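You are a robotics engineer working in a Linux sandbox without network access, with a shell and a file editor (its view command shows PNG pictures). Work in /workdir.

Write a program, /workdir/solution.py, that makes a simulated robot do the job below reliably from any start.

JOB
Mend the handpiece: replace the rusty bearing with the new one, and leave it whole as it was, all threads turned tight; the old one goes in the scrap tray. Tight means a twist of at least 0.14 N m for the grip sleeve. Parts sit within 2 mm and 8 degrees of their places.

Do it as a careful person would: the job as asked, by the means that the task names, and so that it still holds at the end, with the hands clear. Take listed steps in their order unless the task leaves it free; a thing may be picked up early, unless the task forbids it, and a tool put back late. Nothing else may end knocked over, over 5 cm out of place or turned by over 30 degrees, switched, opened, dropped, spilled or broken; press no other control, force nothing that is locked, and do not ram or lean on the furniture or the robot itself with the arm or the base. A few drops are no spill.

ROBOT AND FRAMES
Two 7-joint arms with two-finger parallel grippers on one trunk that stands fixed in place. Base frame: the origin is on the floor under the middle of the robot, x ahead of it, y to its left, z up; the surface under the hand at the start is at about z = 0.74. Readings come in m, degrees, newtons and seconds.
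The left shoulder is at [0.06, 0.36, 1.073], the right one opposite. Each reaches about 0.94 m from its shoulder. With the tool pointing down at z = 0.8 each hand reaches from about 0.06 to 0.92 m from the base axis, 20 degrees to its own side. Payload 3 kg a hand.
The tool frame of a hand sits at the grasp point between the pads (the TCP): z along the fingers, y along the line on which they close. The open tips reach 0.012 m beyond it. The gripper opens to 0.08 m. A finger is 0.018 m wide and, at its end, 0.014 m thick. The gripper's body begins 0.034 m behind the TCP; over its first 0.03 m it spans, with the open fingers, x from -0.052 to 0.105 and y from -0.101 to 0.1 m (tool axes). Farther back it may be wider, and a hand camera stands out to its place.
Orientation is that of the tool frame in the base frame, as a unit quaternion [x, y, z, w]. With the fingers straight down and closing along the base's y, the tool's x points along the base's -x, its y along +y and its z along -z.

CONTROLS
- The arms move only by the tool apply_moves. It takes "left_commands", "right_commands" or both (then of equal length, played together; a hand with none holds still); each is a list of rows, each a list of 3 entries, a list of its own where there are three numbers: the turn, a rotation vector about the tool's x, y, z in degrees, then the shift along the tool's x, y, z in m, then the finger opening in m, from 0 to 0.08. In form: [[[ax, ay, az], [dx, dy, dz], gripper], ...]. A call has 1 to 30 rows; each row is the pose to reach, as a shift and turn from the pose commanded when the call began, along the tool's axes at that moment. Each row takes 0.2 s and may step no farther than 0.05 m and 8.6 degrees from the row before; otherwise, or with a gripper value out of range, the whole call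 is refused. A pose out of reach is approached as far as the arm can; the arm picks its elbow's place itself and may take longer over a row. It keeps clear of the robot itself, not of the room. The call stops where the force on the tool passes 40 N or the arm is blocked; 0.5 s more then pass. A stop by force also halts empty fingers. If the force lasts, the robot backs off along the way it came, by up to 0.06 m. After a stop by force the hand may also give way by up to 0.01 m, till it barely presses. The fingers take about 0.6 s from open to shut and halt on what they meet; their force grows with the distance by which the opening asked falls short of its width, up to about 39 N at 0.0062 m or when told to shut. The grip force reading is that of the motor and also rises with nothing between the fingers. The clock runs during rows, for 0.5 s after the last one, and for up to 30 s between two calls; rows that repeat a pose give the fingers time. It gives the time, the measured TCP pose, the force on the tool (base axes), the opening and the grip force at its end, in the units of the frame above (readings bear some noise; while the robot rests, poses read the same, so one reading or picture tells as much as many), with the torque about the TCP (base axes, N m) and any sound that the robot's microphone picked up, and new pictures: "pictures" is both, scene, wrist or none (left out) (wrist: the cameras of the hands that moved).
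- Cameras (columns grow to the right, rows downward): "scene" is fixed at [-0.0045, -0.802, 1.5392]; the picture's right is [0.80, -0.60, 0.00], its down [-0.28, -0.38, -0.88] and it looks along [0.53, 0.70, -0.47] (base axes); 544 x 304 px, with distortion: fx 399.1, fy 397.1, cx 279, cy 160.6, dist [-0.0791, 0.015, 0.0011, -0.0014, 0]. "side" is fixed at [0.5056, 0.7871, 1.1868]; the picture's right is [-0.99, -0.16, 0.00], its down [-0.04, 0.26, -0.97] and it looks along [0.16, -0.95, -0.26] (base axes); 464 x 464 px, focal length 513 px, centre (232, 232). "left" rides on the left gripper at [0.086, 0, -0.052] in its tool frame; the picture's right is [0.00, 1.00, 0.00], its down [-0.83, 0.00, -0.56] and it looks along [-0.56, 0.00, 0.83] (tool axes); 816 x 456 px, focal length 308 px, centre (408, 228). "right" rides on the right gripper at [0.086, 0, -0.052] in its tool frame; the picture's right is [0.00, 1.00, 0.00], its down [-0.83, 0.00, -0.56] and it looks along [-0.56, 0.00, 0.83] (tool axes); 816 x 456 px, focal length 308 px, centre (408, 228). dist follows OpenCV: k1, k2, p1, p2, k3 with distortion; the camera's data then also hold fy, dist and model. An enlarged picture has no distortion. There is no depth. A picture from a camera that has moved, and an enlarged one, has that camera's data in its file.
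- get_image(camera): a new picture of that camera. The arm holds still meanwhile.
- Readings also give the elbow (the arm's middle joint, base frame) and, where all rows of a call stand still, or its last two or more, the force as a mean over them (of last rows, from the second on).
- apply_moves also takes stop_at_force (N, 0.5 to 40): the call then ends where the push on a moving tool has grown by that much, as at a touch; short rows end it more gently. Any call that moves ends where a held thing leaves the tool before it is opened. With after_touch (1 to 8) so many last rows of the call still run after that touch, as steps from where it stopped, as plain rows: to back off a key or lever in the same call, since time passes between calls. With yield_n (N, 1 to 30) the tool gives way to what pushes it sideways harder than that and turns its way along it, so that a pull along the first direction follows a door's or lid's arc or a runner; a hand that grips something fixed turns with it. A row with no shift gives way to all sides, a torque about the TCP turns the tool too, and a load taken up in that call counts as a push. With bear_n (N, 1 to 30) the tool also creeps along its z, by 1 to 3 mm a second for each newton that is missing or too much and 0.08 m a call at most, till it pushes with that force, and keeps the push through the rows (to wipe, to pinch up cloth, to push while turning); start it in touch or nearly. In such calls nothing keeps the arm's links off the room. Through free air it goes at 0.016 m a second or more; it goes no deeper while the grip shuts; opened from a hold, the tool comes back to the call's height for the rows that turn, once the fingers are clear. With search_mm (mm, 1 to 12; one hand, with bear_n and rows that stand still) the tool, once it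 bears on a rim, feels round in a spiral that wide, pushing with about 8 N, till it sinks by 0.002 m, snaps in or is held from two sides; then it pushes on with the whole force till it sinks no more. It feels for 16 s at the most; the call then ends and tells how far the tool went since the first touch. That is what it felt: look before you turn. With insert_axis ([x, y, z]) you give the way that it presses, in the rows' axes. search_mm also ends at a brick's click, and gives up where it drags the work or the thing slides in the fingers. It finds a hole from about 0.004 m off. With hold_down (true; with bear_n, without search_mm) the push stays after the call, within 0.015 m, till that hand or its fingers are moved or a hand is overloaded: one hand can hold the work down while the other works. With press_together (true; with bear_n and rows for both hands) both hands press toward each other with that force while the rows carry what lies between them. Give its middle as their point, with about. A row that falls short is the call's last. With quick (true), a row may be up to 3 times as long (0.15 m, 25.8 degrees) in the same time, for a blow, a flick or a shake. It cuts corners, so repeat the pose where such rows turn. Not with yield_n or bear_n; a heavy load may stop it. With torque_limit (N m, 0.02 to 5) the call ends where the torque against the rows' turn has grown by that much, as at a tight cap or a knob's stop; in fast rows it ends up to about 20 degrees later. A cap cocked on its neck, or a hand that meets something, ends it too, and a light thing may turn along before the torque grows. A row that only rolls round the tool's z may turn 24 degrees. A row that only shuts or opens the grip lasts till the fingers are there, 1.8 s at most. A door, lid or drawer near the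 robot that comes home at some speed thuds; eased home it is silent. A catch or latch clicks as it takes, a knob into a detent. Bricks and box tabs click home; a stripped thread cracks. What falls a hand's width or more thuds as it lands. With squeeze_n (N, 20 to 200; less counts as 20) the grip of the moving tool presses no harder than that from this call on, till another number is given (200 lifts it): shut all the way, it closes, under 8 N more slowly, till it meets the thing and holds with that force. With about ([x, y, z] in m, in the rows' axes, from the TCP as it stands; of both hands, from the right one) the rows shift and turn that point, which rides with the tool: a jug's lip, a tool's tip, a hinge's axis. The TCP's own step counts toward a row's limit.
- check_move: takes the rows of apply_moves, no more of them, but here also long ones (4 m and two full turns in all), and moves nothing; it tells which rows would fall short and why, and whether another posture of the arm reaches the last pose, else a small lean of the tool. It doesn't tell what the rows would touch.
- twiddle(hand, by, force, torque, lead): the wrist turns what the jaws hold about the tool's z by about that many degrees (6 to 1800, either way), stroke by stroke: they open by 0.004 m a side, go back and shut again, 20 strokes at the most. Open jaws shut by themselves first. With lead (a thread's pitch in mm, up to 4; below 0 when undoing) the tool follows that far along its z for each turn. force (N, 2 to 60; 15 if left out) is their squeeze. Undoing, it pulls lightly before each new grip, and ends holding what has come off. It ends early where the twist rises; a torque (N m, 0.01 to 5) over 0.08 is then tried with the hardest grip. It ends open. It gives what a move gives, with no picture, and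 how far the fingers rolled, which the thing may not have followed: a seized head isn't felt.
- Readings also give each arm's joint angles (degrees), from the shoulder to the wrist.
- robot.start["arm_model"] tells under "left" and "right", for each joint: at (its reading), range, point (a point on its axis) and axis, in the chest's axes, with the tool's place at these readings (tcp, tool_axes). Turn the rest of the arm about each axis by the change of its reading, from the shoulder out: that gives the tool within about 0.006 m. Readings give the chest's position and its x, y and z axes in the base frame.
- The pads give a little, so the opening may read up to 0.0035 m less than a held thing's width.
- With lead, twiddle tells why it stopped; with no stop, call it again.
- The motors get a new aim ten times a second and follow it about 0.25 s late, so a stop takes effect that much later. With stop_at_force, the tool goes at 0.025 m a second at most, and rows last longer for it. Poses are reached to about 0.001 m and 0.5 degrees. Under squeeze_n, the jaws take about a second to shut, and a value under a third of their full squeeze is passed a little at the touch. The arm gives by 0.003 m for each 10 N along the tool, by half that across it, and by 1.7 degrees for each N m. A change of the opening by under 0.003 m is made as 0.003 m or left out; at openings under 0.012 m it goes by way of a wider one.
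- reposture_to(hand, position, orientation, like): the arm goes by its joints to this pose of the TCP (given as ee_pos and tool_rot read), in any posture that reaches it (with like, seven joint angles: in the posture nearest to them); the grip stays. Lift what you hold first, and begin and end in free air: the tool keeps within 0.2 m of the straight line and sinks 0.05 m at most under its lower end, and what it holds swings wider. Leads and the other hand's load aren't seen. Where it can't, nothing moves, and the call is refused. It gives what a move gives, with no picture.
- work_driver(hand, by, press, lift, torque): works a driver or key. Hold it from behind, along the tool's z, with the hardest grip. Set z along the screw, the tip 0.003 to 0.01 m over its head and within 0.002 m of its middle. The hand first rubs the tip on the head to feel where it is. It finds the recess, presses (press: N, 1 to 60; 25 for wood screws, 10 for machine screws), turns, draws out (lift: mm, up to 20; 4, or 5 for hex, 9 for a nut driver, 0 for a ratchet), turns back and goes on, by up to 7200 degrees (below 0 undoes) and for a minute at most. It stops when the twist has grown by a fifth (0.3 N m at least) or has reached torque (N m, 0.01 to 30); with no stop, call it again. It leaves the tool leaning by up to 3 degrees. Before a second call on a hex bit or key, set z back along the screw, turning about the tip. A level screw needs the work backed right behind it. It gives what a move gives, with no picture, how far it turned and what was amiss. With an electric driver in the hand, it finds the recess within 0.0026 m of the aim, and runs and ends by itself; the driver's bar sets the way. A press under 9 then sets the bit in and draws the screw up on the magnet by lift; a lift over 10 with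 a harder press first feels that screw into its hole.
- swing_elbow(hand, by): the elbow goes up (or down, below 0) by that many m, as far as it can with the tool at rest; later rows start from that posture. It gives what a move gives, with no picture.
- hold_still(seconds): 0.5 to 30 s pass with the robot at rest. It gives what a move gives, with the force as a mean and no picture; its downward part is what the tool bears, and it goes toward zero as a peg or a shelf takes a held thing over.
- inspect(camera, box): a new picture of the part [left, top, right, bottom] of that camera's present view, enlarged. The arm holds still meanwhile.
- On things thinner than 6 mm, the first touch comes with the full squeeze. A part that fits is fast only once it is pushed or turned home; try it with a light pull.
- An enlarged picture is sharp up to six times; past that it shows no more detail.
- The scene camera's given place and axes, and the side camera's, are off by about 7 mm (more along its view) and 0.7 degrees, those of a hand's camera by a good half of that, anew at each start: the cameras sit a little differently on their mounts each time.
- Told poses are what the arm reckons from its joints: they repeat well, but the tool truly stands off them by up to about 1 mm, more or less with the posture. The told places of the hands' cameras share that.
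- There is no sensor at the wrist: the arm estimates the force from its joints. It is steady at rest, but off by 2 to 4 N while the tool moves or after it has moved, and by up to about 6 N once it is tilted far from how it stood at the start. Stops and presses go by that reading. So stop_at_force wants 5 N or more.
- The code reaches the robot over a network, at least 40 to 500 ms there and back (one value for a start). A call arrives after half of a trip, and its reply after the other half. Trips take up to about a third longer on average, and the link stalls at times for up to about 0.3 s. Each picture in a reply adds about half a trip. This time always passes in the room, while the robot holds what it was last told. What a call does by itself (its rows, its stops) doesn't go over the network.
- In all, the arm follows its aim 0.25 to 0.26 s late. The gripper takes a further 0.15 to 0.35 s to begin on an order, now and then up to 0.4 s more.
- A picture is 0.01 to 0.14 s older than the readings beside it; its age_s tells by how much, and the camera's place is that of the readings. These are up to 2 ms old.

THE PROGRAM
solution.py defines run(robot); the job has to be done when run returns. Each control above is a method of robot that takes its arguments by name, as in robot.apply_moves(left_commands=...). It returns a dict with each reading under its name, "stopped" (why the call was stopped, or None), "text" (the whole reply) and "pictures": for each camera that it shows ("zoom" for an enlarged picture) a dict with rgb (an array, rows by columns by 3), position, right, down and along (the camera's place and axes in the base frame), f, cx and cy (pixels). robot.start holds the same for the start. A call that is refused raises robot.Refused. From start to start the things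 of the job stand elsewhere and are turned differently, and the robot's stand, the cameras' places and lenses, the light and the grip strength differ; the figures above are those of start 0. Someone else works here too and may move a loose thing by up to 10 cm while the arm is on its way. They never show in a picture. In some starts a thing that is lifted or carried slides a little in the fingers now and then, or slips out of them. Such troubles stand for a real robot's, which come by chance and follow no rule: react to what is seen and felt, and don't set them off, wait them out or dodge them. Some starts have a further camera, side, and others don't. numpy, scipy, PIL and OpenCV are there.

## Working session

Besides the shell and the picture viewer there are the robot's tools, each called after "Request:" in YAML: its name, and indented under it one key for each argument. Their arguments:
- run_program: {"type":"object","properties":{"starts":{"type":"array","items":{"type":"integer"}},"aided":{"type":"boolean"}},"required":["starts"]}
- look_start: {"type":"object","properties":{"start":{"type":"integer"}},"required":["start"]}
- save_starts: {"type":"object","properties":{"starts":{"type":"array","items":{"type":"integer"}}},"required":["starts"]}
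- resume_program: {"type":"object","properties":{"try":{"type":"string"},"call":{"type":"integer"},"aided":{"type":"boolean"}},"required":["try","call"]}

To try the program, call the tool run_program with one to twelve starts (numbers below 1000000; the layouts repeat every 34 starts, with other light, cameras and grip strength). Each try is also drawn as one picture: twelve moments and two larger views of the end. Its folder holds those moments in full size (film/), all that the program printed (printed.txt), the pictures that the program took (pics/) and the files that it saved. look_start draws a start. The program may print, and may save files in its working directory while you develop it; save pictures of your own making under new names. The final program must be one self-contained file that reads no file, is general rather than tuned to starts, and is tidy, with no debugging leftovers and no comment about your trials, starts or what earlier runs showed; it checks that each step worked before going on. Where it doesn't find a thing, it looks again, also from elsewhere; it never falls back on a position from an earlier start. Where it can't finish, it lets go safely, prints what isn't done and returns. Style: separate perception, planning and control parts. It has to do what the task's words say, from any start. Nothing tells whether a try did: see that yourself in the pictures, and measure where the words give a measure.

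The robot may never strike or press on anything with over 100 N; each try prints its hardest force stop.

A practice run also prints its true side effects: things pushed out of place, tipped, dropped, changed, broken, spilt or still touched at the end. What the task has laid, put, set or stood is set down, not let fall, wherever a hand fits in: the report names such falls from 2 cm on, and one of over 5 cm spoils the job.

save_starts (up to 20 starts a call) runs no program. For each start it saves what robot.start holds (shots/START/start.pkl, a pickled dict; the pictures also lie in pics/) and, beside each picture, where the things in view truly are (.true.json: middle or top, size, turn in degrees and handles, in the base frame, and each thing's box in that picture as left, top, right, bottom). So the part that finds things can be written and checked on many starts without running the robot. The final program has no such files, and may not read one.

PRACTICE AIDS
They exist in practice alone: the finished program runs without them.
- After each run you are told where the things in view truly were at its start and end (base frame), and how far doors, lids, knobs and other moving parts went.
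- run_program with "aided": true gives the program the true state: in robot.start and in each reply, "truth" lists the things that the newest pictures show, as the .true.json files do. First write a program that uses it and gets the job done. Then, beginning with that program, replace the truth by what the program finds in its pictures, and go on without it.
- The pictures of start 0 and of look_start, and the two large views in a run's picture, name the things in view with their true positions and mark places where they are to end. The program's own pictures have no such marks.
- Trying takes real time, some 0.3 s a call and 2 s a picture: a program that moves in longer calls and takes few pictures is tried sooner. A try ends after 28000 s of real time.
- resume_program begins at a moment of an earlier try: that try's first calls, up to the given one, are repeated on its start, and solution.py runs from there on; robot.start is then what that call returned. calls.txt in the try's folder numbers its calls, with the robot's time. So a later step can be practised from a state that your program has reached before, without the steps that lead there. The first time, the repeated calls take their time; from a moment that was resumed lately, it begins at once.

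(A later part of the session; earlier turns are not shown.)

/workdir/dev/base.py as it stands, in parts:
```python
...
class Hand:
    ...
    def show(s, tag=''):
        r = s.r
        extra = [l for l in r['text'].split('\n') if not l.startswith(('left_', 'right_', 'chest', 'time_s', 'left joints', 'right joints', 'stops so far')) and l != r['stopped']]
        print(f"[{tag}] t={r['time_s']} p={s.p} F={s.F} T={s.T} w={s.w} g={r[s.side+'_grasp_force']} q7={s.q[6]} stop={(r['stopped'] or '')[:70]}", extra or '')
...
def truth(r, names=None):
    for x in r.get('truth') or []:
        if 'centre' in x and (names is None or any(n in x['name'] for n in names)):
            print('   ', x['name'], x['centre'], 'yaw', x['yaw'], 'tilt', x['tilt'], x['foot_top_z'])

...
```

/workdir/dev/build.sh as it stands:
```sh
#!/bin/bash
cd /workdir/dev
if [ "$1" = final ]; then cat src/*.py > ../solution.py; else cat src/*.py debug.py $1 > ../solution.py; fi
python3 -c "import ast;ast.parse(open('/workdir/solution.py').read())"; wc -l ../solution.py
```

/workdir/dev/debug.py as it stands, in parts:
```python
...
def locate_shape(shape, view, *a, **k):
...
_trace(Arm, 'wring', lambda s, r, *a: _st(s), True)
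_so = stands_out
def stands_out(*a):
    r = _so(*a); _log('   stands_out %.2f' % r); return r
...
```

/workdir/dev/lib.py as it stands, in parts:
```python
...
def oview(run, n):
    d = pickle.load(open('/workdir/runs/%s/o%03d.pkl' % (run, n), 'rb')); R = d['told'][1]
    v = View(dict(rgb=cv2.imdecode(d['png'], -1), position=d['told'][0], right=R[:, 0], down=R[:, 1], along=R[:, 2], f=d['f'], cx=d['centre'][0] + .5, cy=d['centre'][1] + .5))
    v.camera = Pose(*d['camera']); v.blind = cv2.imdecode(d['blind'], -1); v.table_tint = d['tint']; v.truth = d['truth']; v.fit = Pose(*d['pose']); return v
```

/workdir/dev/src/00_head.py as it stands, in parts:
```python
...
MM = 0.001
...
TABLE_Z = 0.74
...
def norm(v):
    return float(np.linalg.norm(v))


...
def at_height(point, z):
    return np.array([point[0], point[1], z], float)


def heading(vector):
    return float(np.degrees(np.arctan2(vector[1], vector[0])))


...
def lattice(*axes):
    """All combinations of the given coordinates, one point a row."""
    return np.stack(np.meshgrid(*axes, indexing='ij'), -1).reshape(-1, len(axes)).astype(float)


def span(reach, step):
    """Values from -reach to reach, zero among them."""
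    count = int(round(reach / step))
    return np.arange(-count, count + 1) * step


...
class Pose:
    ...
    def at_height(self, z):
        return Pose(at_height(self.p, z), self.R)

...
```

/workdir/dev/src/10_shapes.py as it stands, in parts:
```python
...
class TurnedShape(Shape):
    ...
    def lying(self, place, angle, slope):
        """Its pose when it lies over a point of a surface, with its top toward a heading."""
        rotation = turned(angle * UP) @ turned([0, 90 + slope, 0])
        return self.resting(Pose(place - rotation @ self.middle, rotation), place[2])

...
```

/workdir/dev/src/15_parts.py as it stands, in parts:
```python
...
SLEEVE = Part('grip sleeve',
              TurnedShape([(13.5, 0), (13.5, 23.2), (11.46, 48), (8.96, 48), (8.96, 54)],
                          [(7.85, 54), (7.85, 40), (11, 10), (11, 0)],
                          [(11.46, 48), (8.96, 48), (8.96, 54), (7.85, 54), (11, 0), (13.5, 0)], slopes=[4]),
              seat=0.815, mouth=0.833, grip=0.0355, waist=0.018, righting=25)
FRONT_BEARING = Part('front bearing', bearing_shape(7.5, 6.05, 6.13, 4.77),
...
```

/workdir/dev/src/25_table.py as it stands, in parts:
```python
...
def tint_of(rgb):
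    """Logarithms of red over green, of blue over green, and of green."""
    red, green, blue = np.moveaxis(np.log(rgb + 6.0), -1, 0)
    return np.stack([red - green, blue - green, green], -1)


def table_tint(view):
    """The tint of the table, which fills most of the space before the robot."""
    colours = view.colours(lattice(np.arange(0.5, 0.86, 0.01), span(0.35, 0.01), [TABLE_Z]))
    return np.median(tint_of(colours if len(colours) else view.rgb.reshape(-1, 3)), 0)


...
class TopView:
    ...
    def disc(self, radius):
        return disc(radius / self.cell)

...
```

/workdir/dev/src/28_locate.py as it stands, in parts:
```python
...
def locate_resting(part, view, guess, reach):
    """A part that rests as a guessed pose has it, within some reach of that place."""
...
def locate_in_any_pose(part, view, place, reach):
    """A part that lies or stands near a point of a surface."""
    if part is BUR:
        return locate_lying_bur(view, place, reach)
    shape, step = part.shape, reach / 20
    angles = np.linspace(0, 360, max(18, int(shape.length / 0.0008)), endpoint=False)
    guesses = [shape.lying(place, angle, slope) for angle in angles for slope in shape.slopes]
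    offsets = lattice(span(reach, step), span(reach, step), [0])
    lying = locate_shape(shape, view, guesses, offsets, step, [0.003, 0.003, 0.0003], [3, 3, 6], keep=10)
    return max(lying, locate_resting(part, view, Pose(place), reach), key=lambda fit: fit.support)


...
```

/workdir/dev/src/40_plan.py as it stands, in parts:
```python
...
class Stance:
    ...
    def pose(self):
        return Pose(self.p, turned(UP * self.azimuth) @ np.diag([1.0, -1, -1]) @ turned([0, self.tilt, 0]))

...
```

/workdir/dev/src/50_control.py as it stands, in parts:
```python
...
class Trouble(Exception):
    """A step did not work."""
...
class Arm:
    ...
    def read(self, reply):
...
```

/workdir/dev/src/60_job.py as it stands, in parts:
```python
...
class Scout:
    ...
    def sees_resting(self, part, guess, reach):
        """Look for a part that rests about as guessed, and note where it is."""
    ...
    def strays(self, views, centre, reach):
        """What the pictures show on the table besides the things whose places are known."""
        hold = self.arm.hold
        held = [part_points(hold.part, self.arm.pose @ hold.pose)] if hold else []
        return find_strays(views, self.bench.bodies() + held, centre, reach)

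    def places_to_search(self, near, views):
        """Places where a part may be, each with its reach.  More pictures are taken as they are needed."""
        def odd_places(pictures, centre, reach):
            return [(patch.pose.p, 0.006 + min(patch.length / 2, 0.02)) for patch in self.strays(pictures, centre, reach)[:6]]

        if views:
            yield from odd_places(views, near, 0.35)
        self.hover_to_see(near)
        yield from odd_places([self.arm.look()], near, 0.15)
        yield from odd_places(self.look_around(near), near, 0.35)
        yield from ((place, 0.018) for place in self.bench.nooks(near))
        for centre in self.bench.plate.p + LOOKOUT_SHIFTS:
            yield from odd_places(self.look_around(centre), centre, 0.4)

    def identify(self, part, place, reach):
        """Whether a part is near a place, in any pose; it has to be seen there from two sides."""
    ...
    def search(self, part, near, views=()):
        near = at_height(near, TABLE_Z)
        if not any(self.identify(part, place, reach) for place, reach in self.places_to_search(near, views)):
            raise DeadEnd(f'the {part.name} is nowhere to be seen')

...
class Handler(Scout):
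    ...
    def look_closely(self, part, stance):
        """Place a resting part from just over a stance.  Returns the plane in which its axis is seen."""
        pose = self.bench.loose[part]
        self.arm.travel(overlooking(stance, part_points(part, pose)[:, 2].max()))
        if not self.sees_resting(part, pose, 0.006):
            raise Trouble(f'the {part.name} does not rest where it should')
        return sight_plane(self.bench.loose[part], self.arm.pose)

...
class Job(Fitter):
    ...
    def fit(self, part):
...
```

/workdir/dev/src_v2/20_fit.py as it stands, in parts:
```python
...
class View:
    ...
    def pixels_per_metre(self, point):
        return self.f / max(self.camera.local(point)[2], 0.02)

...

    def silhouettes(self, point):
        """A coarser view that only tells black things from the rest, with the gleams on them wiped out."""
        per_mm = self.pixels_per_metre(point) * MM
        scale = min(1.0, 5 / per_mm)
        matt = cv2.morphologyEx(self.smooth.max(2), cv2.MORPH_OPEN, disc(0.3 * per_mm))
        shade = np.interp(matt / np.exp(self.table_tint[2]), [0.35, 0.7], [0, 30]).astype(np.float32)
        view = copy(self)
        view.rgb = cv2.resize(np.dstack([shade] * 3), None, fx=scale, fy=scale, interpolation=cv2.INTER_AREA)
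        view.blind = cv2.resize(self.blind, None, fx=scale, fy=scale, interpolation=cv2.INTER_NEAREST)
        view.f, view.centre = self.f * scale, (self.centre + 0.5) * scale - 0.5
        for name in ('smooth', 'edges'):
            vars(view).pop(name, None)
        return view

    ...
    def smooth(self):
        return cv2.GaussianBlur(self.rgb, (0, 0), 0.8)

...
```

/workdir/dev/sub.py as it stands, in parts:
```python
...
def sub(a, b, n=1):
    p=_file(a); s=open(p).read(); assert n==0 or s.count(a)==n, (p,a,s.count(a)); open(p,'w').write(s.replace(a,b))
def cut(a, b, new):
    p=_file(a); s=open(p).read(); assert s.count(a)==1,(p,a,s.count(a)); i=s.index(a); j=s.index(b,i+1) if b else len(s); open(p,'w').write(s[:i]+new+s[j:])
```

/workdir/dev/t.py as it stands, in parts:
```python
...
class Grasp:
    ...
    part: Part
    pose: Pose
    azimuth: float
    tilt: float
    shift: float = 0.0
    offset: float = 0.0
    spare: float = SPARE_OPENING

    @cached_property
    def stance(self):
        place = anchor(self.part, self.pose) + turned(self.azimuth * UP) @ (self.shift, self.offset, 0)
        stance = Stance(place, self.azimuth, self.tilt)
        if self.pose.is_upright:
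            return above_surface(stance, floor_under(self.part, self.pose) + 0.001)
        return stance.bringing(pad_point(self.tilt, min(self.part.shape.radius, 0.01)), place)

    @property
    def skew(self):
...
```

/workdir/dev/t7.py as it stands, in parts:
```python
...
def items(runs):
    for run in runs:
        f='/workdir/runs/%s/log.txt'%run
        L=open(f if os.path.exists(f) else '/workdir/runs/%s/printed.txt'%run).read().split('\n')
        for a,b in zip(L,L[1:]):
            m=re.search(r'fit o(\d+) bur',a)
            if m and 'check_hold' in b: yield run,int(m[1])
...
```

View /workdir/v/a.jpg

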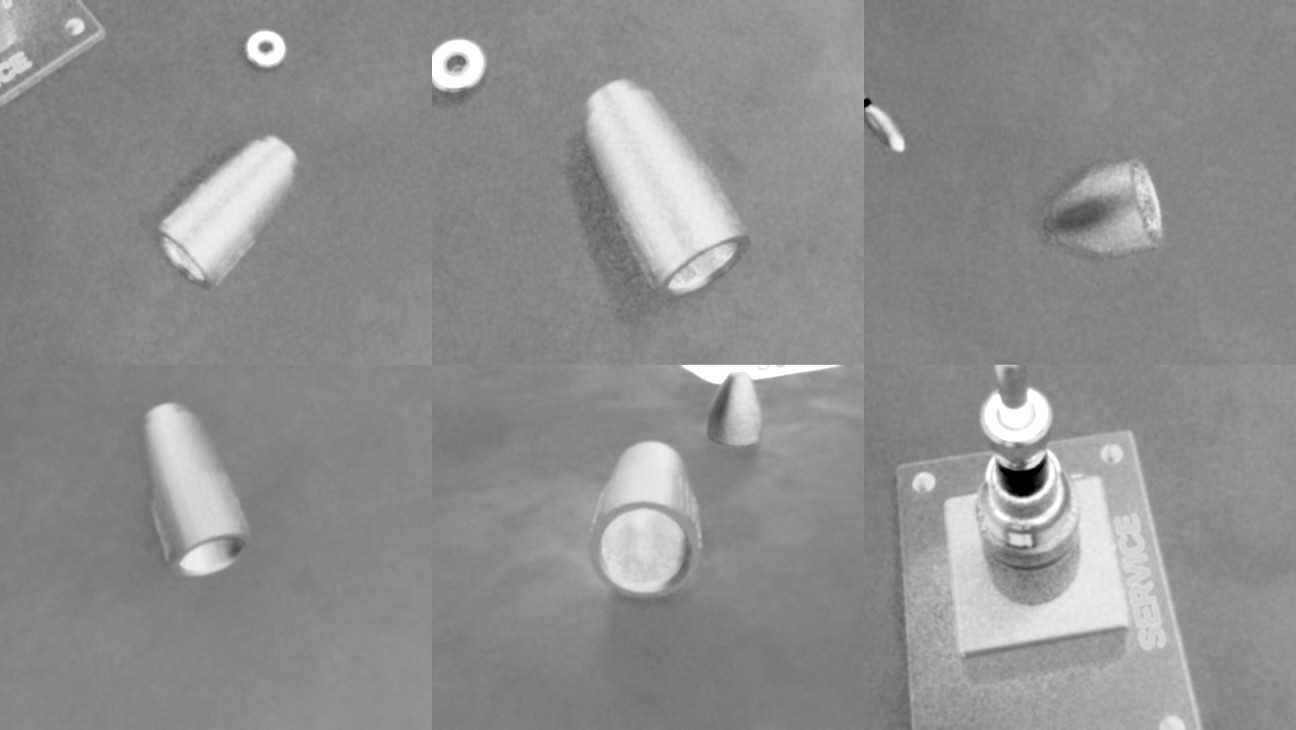

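```bash
cd /workdir/dev; cat > t10.py <<'EOF'
from lib import *
import time, re
def hues(view, point):
    scale = min(1.0, 2.2 / (view.pixels_per_metre(point) * MM))
    v = copy(view)
    small = cv2.resize(view.smooth, None, fx=scale, fy=scale, interpolation=cv2.INTER_AREA)
    v.rgb = (tint_of(small) * (300, 300, K)).astype(np.float32)
    v.blind = cv2.resize(view.blind, None, fx=scale, fy=scale, interpolation=cv2.INTER_NEAREST)
    v.f, v.centre = view.f * scale, (view.centre + 0.5) * scale - 0.5
    for name in ('smooth', 'edges'): vars(v).pop(name, None)
    return v
cases = []
for lg in sorted(glob.glob('/workdir/runs/03[3-9]*/log.txt')):
    L = open(lg).read().split('\n')
    for i, l in enumerate(L):
        if 'identify grip sleeve' in l:
            place = np.array([float(x) for x in re.search(r'\[(.*)\]', l).group(1).split()])
            j = i - 1; fits = []
            while 'fit o' in L[j] or 'stands_out' in L[j] or 'check:' in L[j]:
                if 'fit o' in L[j]: fits.append(L[j])
                j -= 1
            cases.append((lg.split('/')[-2], int(re.search(r'o(\d+)', fits[-1].split('fit ')[1]).group(1)), place))
for run, n, place in cases:
    v = oview(run, n); sh = SLEEVE.shape
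    t = next(t for k, t in v.truth.items() if k.startswith('grip'))
    reach = 0.026; step = reach / 20
    offs = lattice(span(reach, step), span(reach, step), [0]); out = []
    guesses = [sh.lying(place, a, 4) for a in np.linspace(0, 360, 67, endpoint=False)]
    f = locate_shape(sh, v, guesses, offs, step, [0.003, 0.003, 0.0003], [3, 3, 6], keep=10)
    d = lambda f: '%.2f h%4.0f e%5.1f so%.2f' % (f.support, heading(f.pose.axis), norm(f.pose.place(sh.middle) - t['centre']) * 1e3, stands_out(sh, v, f.pose))
    out.append(d(f))
    for K in (0, 20):
        c = locate_shape(sh, hues(v, place), guesses, offs, step, [0.003, 0.003, 0.0003], [3, 3, 6], keep=10)
        f = locate_resting(SLEEVE, v, c.pose, 0.002)
        out.append('c%.2f ' % c.support + d(f))
    print(run, n, ' | '.join(out))
EOF
python3 t10.py
```

```text
035_start38 74 0.90 h -99 e  1.1 so0.93 | c0.84 0.90 h -99 e  1.1 so0.93 | c0.85 0.90 h -99 e  1.1 so0.93
035_start38 78 0.77 h-100 e  0.3 so0.90 | c0.84 0.87 h -99 e  0.9 so0.94 | c0.84 0.87 h -99 e  0.9 so0.94
035_start38 82 0.80 h-100 e  1.0 so0.94 | c0.86 0.86 h -99 e  0.9 so0.92 | c0.86 0.86 h -99 e  0.9 so0.92
035_start38 86 0.88 h -99 e  0.9 so0.93 | c0.85 0.88 h -99 e  0.9 so0.93 | c0.84 0.88 h -99 e  0.9 so0.93
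035_start38 90 0.81 h -99 e  0.8 so0.92 | c0.81 0.85 h -99 e  0.9 so0.93 | c0.83 0.85 h -99 e  0.9 so0.93
035_start38 94 0.77 h-101 e  0.5 so0.92 | c0.84 0.87 h -99 e  0.9 so0.94 | c0.85 0.87 h -99 e  0.9 so0.94
035_start38 98 0.85 h -99 e  0.8 so0.93 | c0.83 0.87 h -99 e  0.8 so0.92 | c0.84 0.87 h -99 e  0.8 so0.92
036_start0 25 0.54 h  91 e  2.7 so0.75 | c0.58 0.69 h -82 e  0.9 so0.83 | c0.56 0.69 h -82 e  0.9 so0.83
036_start0 29 0.51 h  92 e  5.2 so0.68 | c0.58 0.72 h -82 e  0.9 so0.83 | c0.60 0.72 h -82 e  0.9 so0.84
036_start0 32 0.51 h -89 e105.0 so0.17 | c0.58 0.40 h -92 e129.6 so0.49 | c0.58 0.40 h -92 e129.6 so0.49
036_start0 34 0.39 h -90 e105.6 so0.36 | c0.58 0.43 h -90 e103.7 so0.37 | c0.59 0.44 h -90 e103.7 so0.37
036_start0 36 0.50 h  91 e131.8 so0.21 | c0.60 0.44 h -93 e128.0 so0.17 | c0.59 0.44 h -93 e127.9 so0.17
036_start0 38 0.49 h  90 e131.2 so0.39 | c0.51 0.38 h   4 e154.0 so0.12 | c0.51 0.38 h   4 e154.0 so0.10
036_start0 40 0.45 h -87 e112.3 so0.49 | c0.52 0.43 h -89 e135.1 so0.43 | c0.53 0.40 h -91 e121.4 so0.43
036_start0 43 0.46 h  91 e137.1 so0.41 | c0.59 0.48 h  91 e138.4 so0.45 | c0.59 0.49 h  91 e138.4 so0.40
036_start0 46 0.45 h   0 e121.1 so0.08 | c0.59 0.47 h   1 e121.0 so0.07 | c0.59 0.47 h   1 e121.0 so0.07
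036_start0 48 0.43 h  -2 e150.1 so0.55 | c0.62 0.46 h 179 e146.3 so0.84 | c0.62 0.47 h 179 e146.3 so0.84
036_start0 115 0.45 h  96 e  2.3 so0.74 | c0.61 0.61 h -82 e  1.2 so0.81 | c0.59 0.60 h -82 e  1.2 so0.82
036_start0 119 0.65 h -81 e  1.1 so0.84 | c0.62 0.64 h -82 e  1.2 so0.81 | c0.64 0.64 h -82 e  1.2 so0.81
036_start0 124 0.75 h -82 e  2.1 so0.81 | c0.59 0.75 h -82 e  2.1 so0.79 | c0.60 0.75 h -82 e  2.1 so0.79
036_start6 24 0.52 h 119 e  3.8 so0.67 | c0.57 0.70 h -69 e  2.3 so0.84 | c0.61 0.70 h -69 e  2.3 so0.84
036_start6 82 0.77 h -27 e  2.3 so0.73 | c0.65 0.78 h -27 e  2.3 so0.73 | c0.68 0.78 h -27 e  2.3 so0.73
```

```bash
cd /workdir; cat > dev/sup.py <<'EOF'
import glob, re, sys, numpy as np, collections
D = collections.defaultdict(list)
for lg in sorted(sum((glob.glob('/workdir/runs/%s*/log.txt' % a) for a in sys.argv[1:]), [])):
    for l in open(lg):
        m = re.search(r'fit o(\d+) (.*) sup (\S+) seen (\S+) at \[(.*?)\] lean (\S+) err \[(.*?)\] tilt (\S+)', l)
        if m:
            p = np.array(m.group(5).split(), float); e = np.linalg.norm(np.array(m.group(7).split(), float))
            lean, tilt = float(m.group(6)), float(m.group(8))
            kind = 'held' if float(m.group(4)) < 0.93 else 'spindle' if p[2] > 0.8 else 'stand' if lean < 45 else 'lie'
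            good = e < 3.5 and min(abs(lean - tilt), abs(180 - lean - tilt)) < 8
            D[m.group(2), kind, good].append((float(m.group(3)), lg.split('/')[-2][:3] + ':' + lg.split('/')[-2][9:] + ':' + m.group(1)))
for k in sorted(D):
    v = sorted(D[k], reverse=not k[2]); print('%-14s %-8s %-5s n=%3d' % (*k, len(v)), ' '.join('%.2f(%s)' % x for x in v[:3]), 'med %.2f' % v[len(v) // 2][0])
EOF
python3 dev/sup.py 034 035 036
```

```text
bur            held     False n=  4 0.81(035:35:082) 0.81(035:35:081) 0.79(035:35:011) med 0.79
bur            held     True  n= 45 0.67(036:0:168) 0.68(035:39:011) 0.70(036:6:105) med 0.81
bur            lie      False n= 19 0.77(035:45:101) 0.71(035:45:094) 0.70(035:45:090) med 0.59
bur            lie      True  n=  6 0.61(036:0:015) 0.64(036:0:167) 0.68(036:0:014) med 0.71
bur            spindle  True  n= 21 0.52(035:55:014) 0.65(036:0:010) 0.67(035:35:083) med 0.75
bur            stand    False n=  9 0.35(035:45:075) 0.32(035:45:097) 0.32(035:45:079) med 0.25
bur            stand    True  n= 25 0.66(035:39:085) 0.68(035:55:022) 0.69(035:39:014) med 0.75
front bearing  held     False n=  2 0.32(035:35:025) 0.29(035:35:064) med 0.29
front bearing  held     True  n= 47 0.79(035:37:066) 0.80(035:37:065) 0.82(035:42:025) med 0.86
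front bearing  lie      False n=  1 0.52(035:37:061) med 0.52
front bearing  spindle  True  n= 22 0.55(035:55:032) 0.70(035:39:068) 0.70(035:61:056) med 0.73
front bearing  stand    True  n= 25 0.76(036:6:074) 0.78(035:49:026) 0.79(035:62:026) med 0.84
grip sleeve    held     False n=  2 0.38(035:35:069) 0.33(036:0:133) med 0.33
grip sleeve    held     True  n= 54 0.28(035:37:070) 0.56(035:42:020) 0.58(036:6:086) med 0.74
grip sleeve    lie      False n= 13 0.55(036:0:119) 0.51(036:0:029) 0.50(036:0:038) med 0.48
grip sleeve    lie      True  n= 25 0.30(036:0:122) 0.53(036:0:025) 0.60(035:38:080) med 0.67
grip sleeve    spindle  False n=  7 0.48(036:0:050) 0.48(036:0:048) 0.45(036:0:043) med 0.43
grip sleeve    spindle  True  n= 22 0.72(035:39:073) 0.72(035:49:019) 0.72(035:61:019) med 0.74
grip sleeve    stand    False n= 24 0.53(036:6:083) 0.46(036:0:116) 0.46(036:0:044) med 0.44
grip sleeve    stand    True  n= 26 0.63(035:49:022) 0.64(035:55:031) 0.66(035:42:023) med 0.71
nose cone      held     False n=  2 0.49(035:35:016) 0.43(035:35:075) med 0.43
nose cone      held     True  n= 56 0.36(035:45:065) 0.64(036:0:148) 0.72(035:55:025) med 0.93
nose cone      lie      False n= 51 0.75(035:36:116) 0.56(035:36:079) 0.54(036:6:097) med 0.42
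nose cone      lie      True  n=  3 0.70(036:0:144) 0.83(036:0:146) 0.88(036:0:147) med 0.83
nose cone      spindle  True  n= 64 0.72(035:55:023) 0.83(035:55:008) 0.84(035:55:009) med 0.94
nose cone      stand    False n= 50 0.47(035:36:106) 0.45(035:36:026) 0.42(036:0:145) med 0.30
nose cone      stand    True  n= 31 0.81(035:39:078) 0.83(035:55:027) 0.85(036:6:020) med 0.90
rusty bearing  held     False n=  2 0.57(035:35:044) 0.25(035:35:049) med 0.25
rusty bearing  held     True  n= 63 0.21(035:60:040) 0.83(035:39:051) 0.83(036:0:086) med 0.91
rusty bearing  lie      False n= 28 0.66(035:38:007) 0.63(035:60:048) 0.61(035:42:042) med 0.56
rusty bearing  spindle  True  n= 48 0.71(035:35:053) 0.73(035:61:035) 0.74(035:39:044) med 0.78
rusty bearing  stand    True  n= 95 0.78(035:55:052) 0.79(035:36:008) 0.79(035:55:053) med 0.87
spacer         held     False n=  2 0.66(035:35:056) 0.59(035:35:038) med 0.59
spacer         held     True  n= 51 0.59(035:35:039) 0.69(035:35:055) 0.69(036:0:100) med 0.88
spacer         lie      False n= 20 0.66(035:49:081) 0.63(036:0:074) 0.62(036:0:071) med 0.55
spacer         lie      True  n=  7 0.53(035:49:083) 0.58(035:49:058) 0.73(035:49:079) med 0.83
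spacer         spindle  True  n= 24 0.70(035:39:035) 0.70(036:6:068) 0.71(035:55:043) med 0.74
spacer         stand    False n= 15 0.51(035:49:057) 0.49(036:0:075) 0.49(036:0:072) med 0.42
spacer         stand    True  n= 29 0.16(035:55:058) 0.74(036:6:065) 0.76(035:55:063) med 0.87
spring         held     False n= 17 0.85(035:35:060) 0.65(035:55:040) 0.64(035:35:035) med 0.55
spring         held     True  n= 42 0.44(035:62:056) 0.45(035:55:038) 0.46(035:62:030) med 0.81
spring         lie      False n=  6 0.44(036:6:034) 0.44(036:0:065) 0.42(036:6:039) med 0.41
spring         spindle  True  n= 22 0.41(035:39:063) 0.42(035:55:036) 0.49(035:42:028) med 0.74
spring         stand    False n=  5 0.74(035:35:058) 0.33(036:0:061) 0.30(036:6:035) med 0.30
spring         stand    True  n= 23 0.61(035:62:055) 0.64(035:62:032) 0.74(035:39:034) med 0.83
```

```bash
cd /workdir/dev; cat sub.py; cat > e.py <<'EOF'
from sub import *
cut('    def silhouettes(self, point):', '    @cached_property\n    def smooth', '''    def redrawn(self, image, point, per_mm):
        """The view with another image in it, shrunk to so many pixels a mm at a point."""
        scale = min(1.0, per_mm / (self.pixels_per_metre(point) * MM))
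        view = copy(self)
        view.rgb = cv2.resize(image.astype(np.float32), None, fx=scale, fy=scale, interpolation=cv2.INTER_AREA)
        view.blind = cv2.resize(self.blind, None, fx=scale, fy=scale, interpolation=cv2.INTER_NEAREST)
        view.f, view.centre = self.f * scale, (self.centre + 0.5) * scale - 0.5
        for name in ('smooth', 'edges'):
            vars(view).pop(name, None)
        return view

    def silhouettes(self, point):
        """A coarser view that only tells black things from the rest, with the gleams on them wiped out."""
        matt = cv2.morphologyEx(self.smooth.max(2), cv2.MORPH_OPEN, disc(0.3 * MM * self.pixels_per_metre(point)))
        shade = np.interp(matt / np.exp(self.table_tint[2]), [0.35, 0.7], [0, 30])
        return self.redrawn(np.dstack([shade] * 3), point, 5)

    def hues(self, point):
        """A coarser view of the colours, in which gleams and shadows hardly show."""
        return self.redrawn(tint_of(self.smooth) * (300, 300, 20), point, 2.2)

''')
sub('''    lying = locate_shape(shape, view, guesses, offsets, step, [0.003, 0.003, 0.0003], [3, 3, 6], keep=10)
    return max(lying, locate_resting(part, view, Pose(place), reach), key=lambda fit: fit.support)
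''', '''
    def lying_in(picture):
        return locate_shape(shape, picture, guesses, offsets, step, [0.003, 0.003, 0.0003], [3, 3, 6], keep=10)

    fits = [lying_in(view), locate_resting(part, view, Pose(place), reach)]
    if part is SLEEVE:      # its flanks are fainter than the gleams and grooves that run along them
        fits.append(locate_resting(part, view, lying_in(view.hues(place)).pose, 0.002))
    return max(fits, key=lambda fit: fit.support)
''')
sub("waist=0.018, righting=25)", "waist=0.018, righting=25, sure=0.55)")
sub('''    def places_to_search(self, near, views):''', '''    def places_to_search(self, part, near, views):''')
sub('''            return [(patch.pose.p, 0.006 + min(patch.length / 2, 0.02)) for patch in self.strays(pictures, centre, reach)[:6]]
''', '''            return [(patch.pose.p, 0.006 + min(max(patch.length, part.shape.length) / 2, 0.023))
                    for patch in self.strays(pictures, centre, reach)[:6]]
''')
sub('''        near = at_height(near, TABLE_Z)
        if not any(self.identify(part, place, reach) for place, reach in self.places_to_search(near, views)):''',
'''        places = self.places_to_search(part, at_height(near, TABLE_Z), views)
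        if not any(self.identify(part, place, reach) for place, reach in places):''')
sub('''        if not self.sees_resting(part, pose, 0.006):
            raise Trouble(f'the {part.name} does not rest''', '''        if not any(self.sees_resting(part, pose, reach) for reach in (0.006, 0.015)):
            raise Trouble(f'the {part.name} does not rest''')
EOF
python3 e.py && ./build.sh && python3 undef.py
```

```text
import glob
def _file(a):
    fs=[p for p in sorted(glob.glob('/workdir/dev/src/*.py'))+['/workdir/dev/debug.py'] if a in open(p).read()]
    assert fs, ('missing', a)
    return fs[0]
def sub(a, b, n=1):
    p=_file(a); s=open(p).read(); assert n==0 or s.count(a)==n, (p,a,s.count(a)); open(p,'w').write(s.replace(a,b))
def cut(a, b, new):
    p=_file(a); s=open(p).read(); assert s.count(a)==1,(p,a,s.count(a)); i=s.index(a); j=s.index(b,i+1) if b else len(s); open(p,'w').write(s[:i]+new+s[j:])
2355 ../solution.py
undefined []
unused []
unknown attrs []
long lines [558, 943, 1845, 1878]
```

Request:
run_program:
  starts: [36,38,42,45,49,55,60,63,64,65,66,67]
  aided: true

```text
start 36: the program ran to its end; ended at 1003 s after 552 calls; force stops 0; side effects: none; picture: runs/037_start36/film.png
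truly, at the start (base frame, m): bearing middle [0.689, -0.001, 0.743], turned -58.0 degrees; grip sleeve middle [0.74, 0.12, 0.842], turned -90.0 degrees; nose cone middle [0.74, 0.12, 0.877], turned -90.0 degrees; grinding bur middle [0.74, 0.12, 0.892], turned -90.0 degrees; scrap tray top [0.784, -0.047, 0.744], turned 6.0 degrees; scrap tray middle [0.784, -0.047, 0.751], turned 6.0 degrees
truly, at the end (base frame, m): bearing middle [0.74, 0.12, 0.829], turned 3.0 degrees; grip sleeve middle [0.74, 0.12, 0.842], turned -89.0 degrees; nose cone middle [0.74, 0.12, 0.877], turned -91.0 degrees; grinding bur middle [0.74, 0.12, 0.892], turned -92.0 degrees; rusty bearing middle [0.791, -0.052, 0.747], turned 68.0 degrees; scrap tray top [0.784, -0.047, 0.744], turned 6.0 degrees
c295 pick_up : the spacer does not rest where it should

start 38: the program ran to its end; ended at 1150 s after 629 calls; force stops 0; side effects: none; picture: runs/037_start38/film.png
truly, at the start (base frame, m): bearing middle [0.803, -0.056, 0.743], turned -110.0 degrees; grip sleeve middle [0.79, 0.07, 0.842], turned -90.0 degrees; nose cone middle [0.79, 0.07, 0.877], turned -90.0 degrees; grinding bur middle [0.79, 0.07, 0.892], turned -90.0 degrees; scrap tray top [0.783, -0.15, 0.744], turned -164.0 degrees
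truly, at the end (base frame, m): bearing middle [0.79, 0.07, 0.829], turned 105.0 degrees; grip sleeve middle [0.79, 0.07, 0.842], turned -91.0 degrees; nose cone middle [0.79, 0.07, 0.877], turned -91.0 degrees; grinding bur middle [0.79, 0.07, 0.892], turned -69.0 degrees; rusty bearing middle [0.785, -0.15, 0.747], turned -170.0 degrees; scrap tray top [0.783, -0.15, 0.744], turned -164.0 degrees

start 42: the program ran to its end; ended at 1404 s after 685 calls; force stops 0; side effects: none; picture: runs/037_start42/film.png
truly, at the start (base frame, m): bearing middle [0.88, 0.079, 0.743], turned -103.0 degrees; grip sleeve middle [0.79, 0.17, 0.842], turned -90.0 degrees; nose cone middle [0.79, 0.17, 0.877], turned -90.0 degrees; grinding bur middle [0.79, 0.17, 0.892], turned -90.0 degrees; scrap tray top [0.651, 0.085, 0.744], turned -74.0 degrees
truly, at the end (base frame, m): grip sleeve middle [0.79, 0.17, 0.842], turned -84.0 degrees; nose cone middle [0.79, 0.17, 0.877], turned -89.0 degrees; grinding bur middle [0.79, 0.17, 0.892], turned -94.0 degrees; rusty bearing middle [0.65, 0.087, 0.747], turned -18.0 degrees; scrap tray top [0.651, 0.085, 0.744], turned -74.0 degrees
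c359 pick_up : the spring does not rest where it should
c375 pick_up : the spring does not rest where it should
c391 pick_up : the spring does not rest where it should
c407 pick_up : the spring does not rest where it should

start 45: the program ran to its end; ended at 1310 s after 772 calls; force stops 0; side effects: none; picture: runs/037_start45/film.png
truly, at the start (base frame, m): bearing middle [0.651, -0.051, 0.743], turned 38.0 degrees; grip sleeve middle [0.74, 0.07, 0.842], turned -90.0 degrees; nose cone middle [0.74, 0.07, 0.877], turned -90.0 degrees; grinding bur middle [0.74, 0.07, 0.892], turned -90.0 degrees; scrap tray top [0.718, -0.133, 0.744], turned -83.0 degrees
truly, at the end (base frame, m): bearing middle [0.74, 0.07, 0.829], turned 39.0 degrees; grip sleeve middle [0.74, 0.07, 0.842], turned -92.0 degrees; nose cone middle [0.74, 0.07, 0.877], turned -97.0 degrees; grinding bur middle [0.74, 0.07, 0.892], turned -97.0 degrees; rusty bearing middle [0.716, -0.132, 0.747], turned 121.0 degrees; scrap tray top [0.718, -0.133, 0.744], turned -83.0 degrees
c296 fit : the left hand was stopped: stopped in row 14 (left hand): the held thing left the tool; the commanded po
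c465 fit : no good hold is to be had on the spacer

start 49: the program ran to its end; ended at 1005 s after 534 calls; force stops 0; side effects: none; picture: runs/037_start49/film.png
truly, at the start (base frame, m): bearing middle [0.701, 0.124, 0.743], turned -135.0 degrees; grip sleeve middle [0.79, 0.22, 0.842], turned -90.0 degrees; nose cone middle [0.79, 0.22, 0.877], turned -90.0 degrees; grinding bur middle [0.79, 0.22, 0.892], turned -90.0 degrees; scrap tray top [0.86, 0.109, 0.744], turned 161.0 degrees
truly, at the end (base frame, m): bearing middle [0.79, 0.22, 0.829], turned -134.0 degrees; grip sleeve middle [0.79, 0.22, 0.842], turned -80.0 degrees; nose cone middle [0.79, 0.22, 0.877], turned -88.0 degrees; grinding bur middle [0.79, 0.22, 0.892], turned -85.0 degrees; rusty bearing middle [0.854, 0.116, 0.747], turned 151.0 degrees; scrap tray top [0.86, 0.109, 0.744], turned 161.0 degrees

start 55: the program ran to its end; ended at 1027 s after 549 calls; force stops 0; side effects: none; picture: runs/037_start55/film.png
truly, at the start (base frame, m): bearing middle [0.666, 0.227, 0.743], turned 50.0 degrees; grip sleeve middle [0.79, 0.17, 0.842], turned -90.0 degrees; nose cone middle [0.79, 0.17, 0.877], turned -90.0 degrees; grinding bur middle [0.79, 0.17, 0.892], turned -90.0 degrees; scrap tray top [0.764, -0.057, 0.744], turned -152.0 degrees; scrap tray middle [0.764, -0.057, 0.751], turned -152.0 degrees
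truly, at the end (base frame, m): bearing middle [0.79, 0.17, 0.829], turned 89.0 degrees; grip sleeve middle [0.79, 0.17, 0.842], turned -83.0 degrees; nose cone middle [0.79, 0.17, 0.877], turned -90.0 degrees; grinding bur middle [0.79, 0.17, 0.892], turned -120.0 degrees; rusty bearing middle [0.76, -0.045, 0.747], turned -134.0 degrees; scrap tray top [0.764, -0.057, 0.744], turned -152.0 degrees

start 60: the program ran to its end; ended at 1224 s after 676 calls; force stops 0; side effects: none; picture: runs/037_start60/film.png
truly, at the start (base frame, m): bearing middle [0.83, 0.075, 0.743], turned -42.0 degrees; grip sleeve middle [0.79, 0.17, 0.842], turned -90.0 degrees; nose cone middle [0.79, 0.17, 0.877], turned -90.0 degrees; grinding bur middle [0.79, 0.17, 0.892], turned -90.0 degrees; scrap tray top [0.79, -0.021, 0.744], turned -177.0 degrees
truly, at the end (base frame, m): bearing middle [0.79, 0.17, 0.829], turned 42.0 degrees; grip sleeve middle [0.79, 0.17, 0.842], turned -83.0 degrees; nose cone middle [0.79, 0.17, 0.877], turned 42.0 degrees; grinding bur middle [0.79, 0.17, 0.892], turned -83.0 degrees; rusty bearing middle [0.79, -0.019, 0.747], turned -122.0 degrees; scrap tray top [0.79, -0.021, 0.744], turned -177.0 degrees
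c93 set_down : the left hand was stopped: stopped in row 7 (left hand): the held thing left the tool; the commande
c238 wring : the left hand was stopped: stopped in row 6 (left hand): the held thing left the tool; the commanded p
c324 pick_up : the spacer does not rest where it should
c540 pick_up : the left hand was stopped: stopped in row 3 (left hand): the held thing left the tool; the commanded

start 63: the program ran to its end; ended at 1339 s after 795 calls; force stops 0; side effects: none; picture: runs/037_start63/film.png
truly, at the start (base frame, m): bearing middle [0.787, 0.228, 0.743], turned 16.0 degrees; grip sleeve middle [0.74, 0.12, 0.842], turned -90.0 degrees; nose cone middle [0.74, 0.12, 0.877], turned -90.0 degrees; grinding bur middle [0.74, 0.12, 0.892], turned -90.0 degrees; scrap tray top [0.741, -0.092, 0.744], turned 175.0 degrees; scrap tray middle [0.741, -0.092, 0.751], turned 175.0 degrees
truly, at the end (base frame, m): grip sleeve middle [0.74, 0.12, 0.842], turned -88.0 degrees; nose cone middle [0.74, 0.12, 0.877], turned -91.0 degrees; grinding bur middle [0.608, 0.121, 0.742], turned -6.0 degrees; rusty bearing middle [0.741, -0.091, 0.747], turned -136.0 degrees; scrap tray top [0.741, -0.092, 0.744], turned 175.0 degrees
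c508 fit : the left hand was stopped: stopped in row 11 (left hand): the held thing left the tool; the commanded po
c554 pick_up : the left hand cannot get to [0.592 0.129 0.814]
c605 drive : the bur has gone down beside its place
c629 drive : the bur has gone down beside its place
Gave up: the bur has gone down beside its place.
Not done: fit the bur; see that the rusty bearing is in the scrap tray.

start 64: the program ran to its end; ended at 1071 s after 576 calls; force stops 0; side effects: none; picture: runs/037_start64/film.png
truly, at the start (base frame, m): bearing middle [0.673, 0.102, 0.743], turned 108.0 degrees; grip sleeve middle [0.74, 0.22, 0.842], turned -90.0 degrees; nose cone middle [0.74, 0.22, 0.877], turned -90.0 degrees; grinding bur middle [0.74, 0.22, 0.892], turned -90.0 degrees; scrap tray top [0.747, 0.0, 0.744], turned -171.0 degrees; scrap tray middle [0.747, 0.0, 0.751], turned -171.0 degrees
truly, at the end (base frame, m): bearing middle [0.74, 0.22, 0.829], turned 79.0 degrees; grip sleeve middle [0.74, 0.22, 0.842], turned -80.0 degrees; nose cone middle [0.74, 0.22, 0.877], turned -88.0 degrees; grinding bur middle [0.74, 0.22, 0.892], turned -86.0 degrees; rusty bearing middle [0.747, -0.001, 0.747], turned -139.0 degrees; scrap tray top [0.747, 0.0, 0.744], turned -171.0 degrees
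c302 pick_up : the spacer does not rest where it should

start 65: the program ran to its end; ended at 1109 s after 532 calls; force stops 0; side effects: none; picture: runs/037_start65/film.png
truly, at the start (base frame, m): bearing middle [0.713, -0.004, 0.743], turned 102.0 degrees; grip sleeve middle [0.74, 0.17, 0.842], turned -90.0 degrees; nose cone middle [0.74, 0.17, 0.877], turned -90.0 degrees; grinding bur middle [0.74, 0.17, 0.892], turned -90.0 degrees; scrap tray top [0.75, -0.08, 0.744], turned -90.0 degrees; bur block middle [0.82, 0.37, 0.75], turned -90.0 degrees
truly, at the end (base frame, m): bearing middle [0.74, 0.17, 0.829], turned 175.0 degrees; grip sleeve middle [0.74, 0.17, 0.842], turned -85.0 degrees; nose cone middle [0.74, 0.17, 0.877], turned -90.0 degrees; grinding bur middle [0.74, 0.17, 0.892], turned -94.0 degrees; rusty bearing middle [0.736, -0.079, 0.747], turned 114.0 degrees; scrap tray top [0.75, -0.08, 0.744], turned -90.0 degrees

start 66: the program ran to its end; ended at 1154 s after 578 calls; force stops 0; side effects: none; picture: runs/037_start66/film.png
truly, at the start (base frame, m): bearing middle [0.655, 0.232, 0.743], turned -110.0 degrees; grip sleeve middle [0.74, 0.22, 0.842], turned -90.0 degrees; nose cone middle [0.74, 0.22, 0.877], turned -90.0 degrees; grinding bur middle [0.74, 0.22, 0.892], turned -90.0 degrees; scrap tray top [0.688, -0.009, 0.744], turned 17.0 degrees; scrap tray middle [0.688, -0.009, 0.751], turned 17.0 degrees
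truly, at the end (base frame, m): bearing middle [0.74, 0.22, 0.829], turned -101.0 degrees; grip sleeve middle [0.74, 0.22, 0.842], turned -81.0 degrees; nose cone middle [0.74, 0.22, 0.877], turned -88.0 degrees; rusty bearing middle [0.69, -0.01, 0.747], turned -132.0 degrees; scrap tray top [0.688, -0.009, 0.744], turned 17.0 degrees
c302 pick_up : the spacer does not rest where it should

start 67: the program ran to its end; ended at 1282 s after 614 calls; force stops 0; side effects: none; picture: runs/037_start67/film.png
truly, at the start (base frame, m): bearing middle [0.763, 0.034, 0.743], turned 45.0 degrees; grip sleeve middle [0.74, 0.22, 0.842], turned -90.0 degrees; nose cone middle [0.74, 0.22, 0.877], turned -90.0 degrees; grinding bur middle [0.74, 0.22, 0.892], turned -90.0 degrees; scrap tray top [0.632, 0.18, 0.744], turned -22.0 degrees
truly, at the end (base frame, m): bearing middle [0.74, 0.22, 0.829], turned 36.0 degrees; grip sleeve middle [0.74, 0.22, 0.842], turned -81.0 degrees; nose cone middle [0.74, 0.22, 0.877], turned -119.0 degrees; grinding bur middle [0.74, 0.22, 0.892], turned -87.0 degrees; rusty bearing middle [0.633, 0.181, 0.747], turned -46.0 degrees; scrap tray top [0.632, 0.18, 0.744], turned -22.0 degrees
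c88 set_down : the left hand was stopped: stopped in row 7 (left hand): the held thing left the tool; the commande
c306 pick_up : the spacer does not rest where it should
```

```bash
cd /workdir; cat > dev/lg.sh <<'EOF'
#!/bin/bash
# usage: lg.sh run from to [width]
awk -v a=$2 -v b=$3 '{split($2,x,"c"); if (x[2]>=a && x[2]<=b) print}' /workdir/runs/$1/log.txt | cut -c8-${4:-170}
EOF
chmod +x dev/lg.sh; dev/lg.sh 037_start63 495 660
```

```text
c497     stance_aside bur az 102 tilt 0 p [0.8205 0.3212 0.8174]
c500      fit o071 bur sup 0.72 seen 1.00 at [0.8199 0.3207 0.7449] lean 1.7 err [ 0.6 -0.2  0.3] tilt 1
c503      fit o072 bur sup 0.78 seen 1.00 at [0.8203 0.3208 0.7449] lean 0.5 err [ 0.4 -0.   0.3] tilt 1
c503      lean by planes [ 1.7273  0.2002 57.2736] cross 0.93 1
c505     grip  left p [0.8203 0.321  0.7873] lag -0.1 w 0.0051 q7 -4 tilt 0
c507       fit o073 bur sup 0.84 seen 0.73 at [0.8198 0.3211 0.7698] lean 1.9 err [-0.4  0.2  0.2] tilt 1
c507     check_hold  foot [ 1.2 -0.4 42.4] tilt -1.7 w 0.0051
c508    ! ['heard: thud', 'stopped in row 11 (left hand): the held thing left the tool; the commanded pose is now the measured one']
c508  TROUBLE in fit : the left hand was stopped: stopped in row 11 (left hand): the held thing left the tool; the commanded pose is now the measured one
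c508 > recover bur
c508  > release 
c511  > find bur
c515      fit o074 bur sup 0.21 seen 1.00 at [0.8193 0.3163 0.745 ] lean 4.5 err [45.  80.8 27.3] tilt 87
c515   > search bur
c518       strays o075 ['[0.76  0.233] 22x5']
c521        fit o076 bur sup 0.73 seen 1.00 at [0.7974 0.245  0.7416] lean 87.4 err [1.2 0.5 0.7] tilt 87
c521        stands_out 0.82
c524        fit o077 bur sup 0.71 seen 1.00 at [0.7965 0.2445 0.7415] lean 87.4 err [ 0.4 -0.2  0.7] tilt 87
c524      identify bur True at [0.7605 0.2327 0.74  ]
c524 > fit bur
c524  > pick_up bur
c525     choose_grasp bur az 198 tilt 22 p [0.7586 0.2319 0.7547] skew 0 shift 0 off 0 hold 109 left room 11.3
c530      fit o078 bur sup 0.62 seen 1.00 at [0.7981 0.245  0.7412] lean 87.0 err [1.9 0.7 0.4] tilt 87
c532     grip  left p [0.76   0.2327 0.7551] lag 0.3 w 0.0045 q7 23 tilt 22
c534       fit o079 bur sup 0.59 seen 0.73 at [0.7969 0.2446 0.7665] lean 87.0 err [ 0.7  0.1 -0.3] tilt 87
c534     check_hold  foot [-40.4  -0.   -1.8] tilt 109.0 w 0.0045
c534  > set_down 
c536     spot_on_table  az 151 tilt 22 p [0.5959 0.1266 0.7546]
c539       fit o080 bur sup 0.77 seen 0.73 at [0.6302 0.1089 0.8493] lean 87.3 err [0.7 0.4 0.5] tilt 87
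c539     check_hold  foot [-40.5   0.2  -1.9] tilt 109.0 w 0.0045
c545     feel_down  False to 0.7531 p [0.5967 0.1264 0.7549] lag 2.1 w 0.0045
c549      fit o081 bur sup 0.62 seen 1.00 at [0.629  0.1095 0.7415] lean 87.7 err [-0.5  1.   0.4] tilt 87
c549  > pick_up bur
c550     choose_grasp bur az -28 tilt 48 p [0.5921 0.1292 0.7549] skew 0 shift 0 off 0 hold -39 left room 82.6
c553     ! ['left hand out of reach, approached as far as the arm can: row 3 (row 3: joint 6 at its end (1 is at the shoulder); short by 0.014 m and 0.0 degrees)']
c554     ! ['left hand out of reach, approached as far as the arm can: row 3 (row 3: joint 6 at its end (1 is at the shoulder); short by 0.005 m and 1.0 degrees)']
c554   TROUBLE in pick_up : the left hand cannot get to [0.592 0.129 0.814]
c554 > recover bur
c554  > release 
c555  > find bur
c559      fit o082 bur sup 0.28 seen 1.00 at [0.819  0.3232 0.745 ] lean 2.5 err [210.9 202.2  27.4] tilt 87
c559   > search bur
c562       strays o083 ['[0.594 0.127] 15x6']
c565        fit o084 bur sup 0.68 seen 1.00 at [0.631  0.1082 0.7413] lean 86.7 err [1.8 0.2 0.7] tilt 87
c565        stands_out 0.80
c568        fit o085 bur sup 0.62 seen 1.00 at [0.631  0.1089 0.7415] lean 87.3 err [1.9 1.1 0.7] tilt 87
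c568      identify bur True at [0.5944 0.1266 0.74  ]
c568 > fit bur
c568  > pick_up bur
c569     choose_grasp bur az -30 tilt 28 p [0.5973 0.1284 0.755 ] skew 0 shift 0 off 0 hold -59 left room 48.7
c575      fit o086 bur sup 0.63 seen 1.00 at [0.63   0.1079 0.7409] lean 86.4 err [ 0.8 -0.   0.4] tilt 87
c580     grip  left p [0.596  0.1273 0.7553] lag 0.2 w 0.0045 q7 -178 tilt 28
c582       fit o087 bur sup 0.46 seen 0.73 at [0.6303 0.1085 0.7656] lean 86.9 err [ 1.1 -0.4 -0. ] tilt 87
c583       fit o088 bur sup 0.85 seen 0.73 at [0.6281 0.1095 0.7513] lean 67.2 err [ 0.5  0.6 -6.2] tilt 87
c583     check_hold  foot [18.9  0.  42. ] tilt -39.3 w 0.0045
c587      fit o089 bur sup 0.75 seen 0.73 at [0.7411 0.1206 0.9234] lean 0.3 err [ 1.  -5.5 -0.2] tilt 20
c587    check_hold  foot [19.  -0.  42.1] tilt -39.3 w 0.0045
c587  > enter bur
c598     feel_down  True to 0.9216 p [0.7396 0.1323 0.9203] lag -0.1 w 0.0045
c598    enter bur True
c598  > drive bur
c605     feel_down  True to 0.9076 p [0.7395 0.1329 0.9065] lag 0.1 w 0.0045
c605   TROUBLE in drive : the bur has gone down beside its place
c605 > recover bur
c607      fit o090 bur sup 0.81 seen 0.74 at [0.7403 0.121  0.9213] lean 0.3 err [ 1.3 -6.1 -2.3] tilt 23
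c607    check_hold  foot [19.7 -0.3 42.9] tilt -39.3 w 0.0045
c607 > fit bur
c610      fit o091 bur sup 0.72 seen 0.74 at [0.7408 0.1208 0.9216] lean 0.2 err [ 5.7  3.9 -2. ] tilt 23
c610    check_hold  foot [19.7 -0.3 43. ] tilt -39.3 w 0.0045
c610  > enter bur
c622     feel_down  True to 0.9227 p [0.73   0.1126 0.9218] lag 0.0 w 0.0045
c622    enter bur True
c622  > drive bur
c629     feel_down  True to 0.9087 p [0.7299 0.1128 0.9082] lag 0.4 w 0.0045
c629   TROUBLE in drive : the bur has gone down beside its place
c629 > recover bur
c631      fit o092 bur sup 0.67 seen 0.73 at [0.7405 0.1204 0.9219] lean 0.3 err [ 5.5  3.5 -1.7] tilt 23
c631    check_hold  foot [19.7 -0.2 42.9] tilt -39.3 w 0.0045
c631 > fit bur
c635      fit o093 bur sup 0.79 seen 0.74 at [0.7329 0.1208 0.9221] lean 0.2 err [-4.1 -4.2 -2.5] tilt 23
c635    check_hold  foot [19.8 -0.2 43.1] tilt -39.4 w 0.0045
c635  > enter bur
c648     feel_down  True to 0.9229 p [0.7494 0.1286 0.922 ] lag 0.2 w 0.0045
c648    enter bur True
c648  > drive bur
c655     feel_down  True to 0.9089 p [0.7503 0.1289 0.9076] lag -0.2 w 0.0045
c655   TROUBLE in drive : the bur has gone down beside its place
c655 > recover bur
c657      fit o094 bur sup 0.80 seen 0.74 at [0.742  0.1205 0.9219] lean 0.1 err [-4.  -4.4 -1.7] tilt 22
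c657    check_hold  foot [19.8 -0.1 43.1] tilt -39.4 w 0.0045
c657 > fit bur
c660      fit o095 bur sup 0.83 seen 0.73 at [0.7413 0.1209 0.9227] lean 0.5 err [ 5.4 -3.  -0.9] tilt 23
c660    check_hold  foot [19.  -0.5 42.1] tilt -39.4 w 0.0045
c660  > enter bur
```

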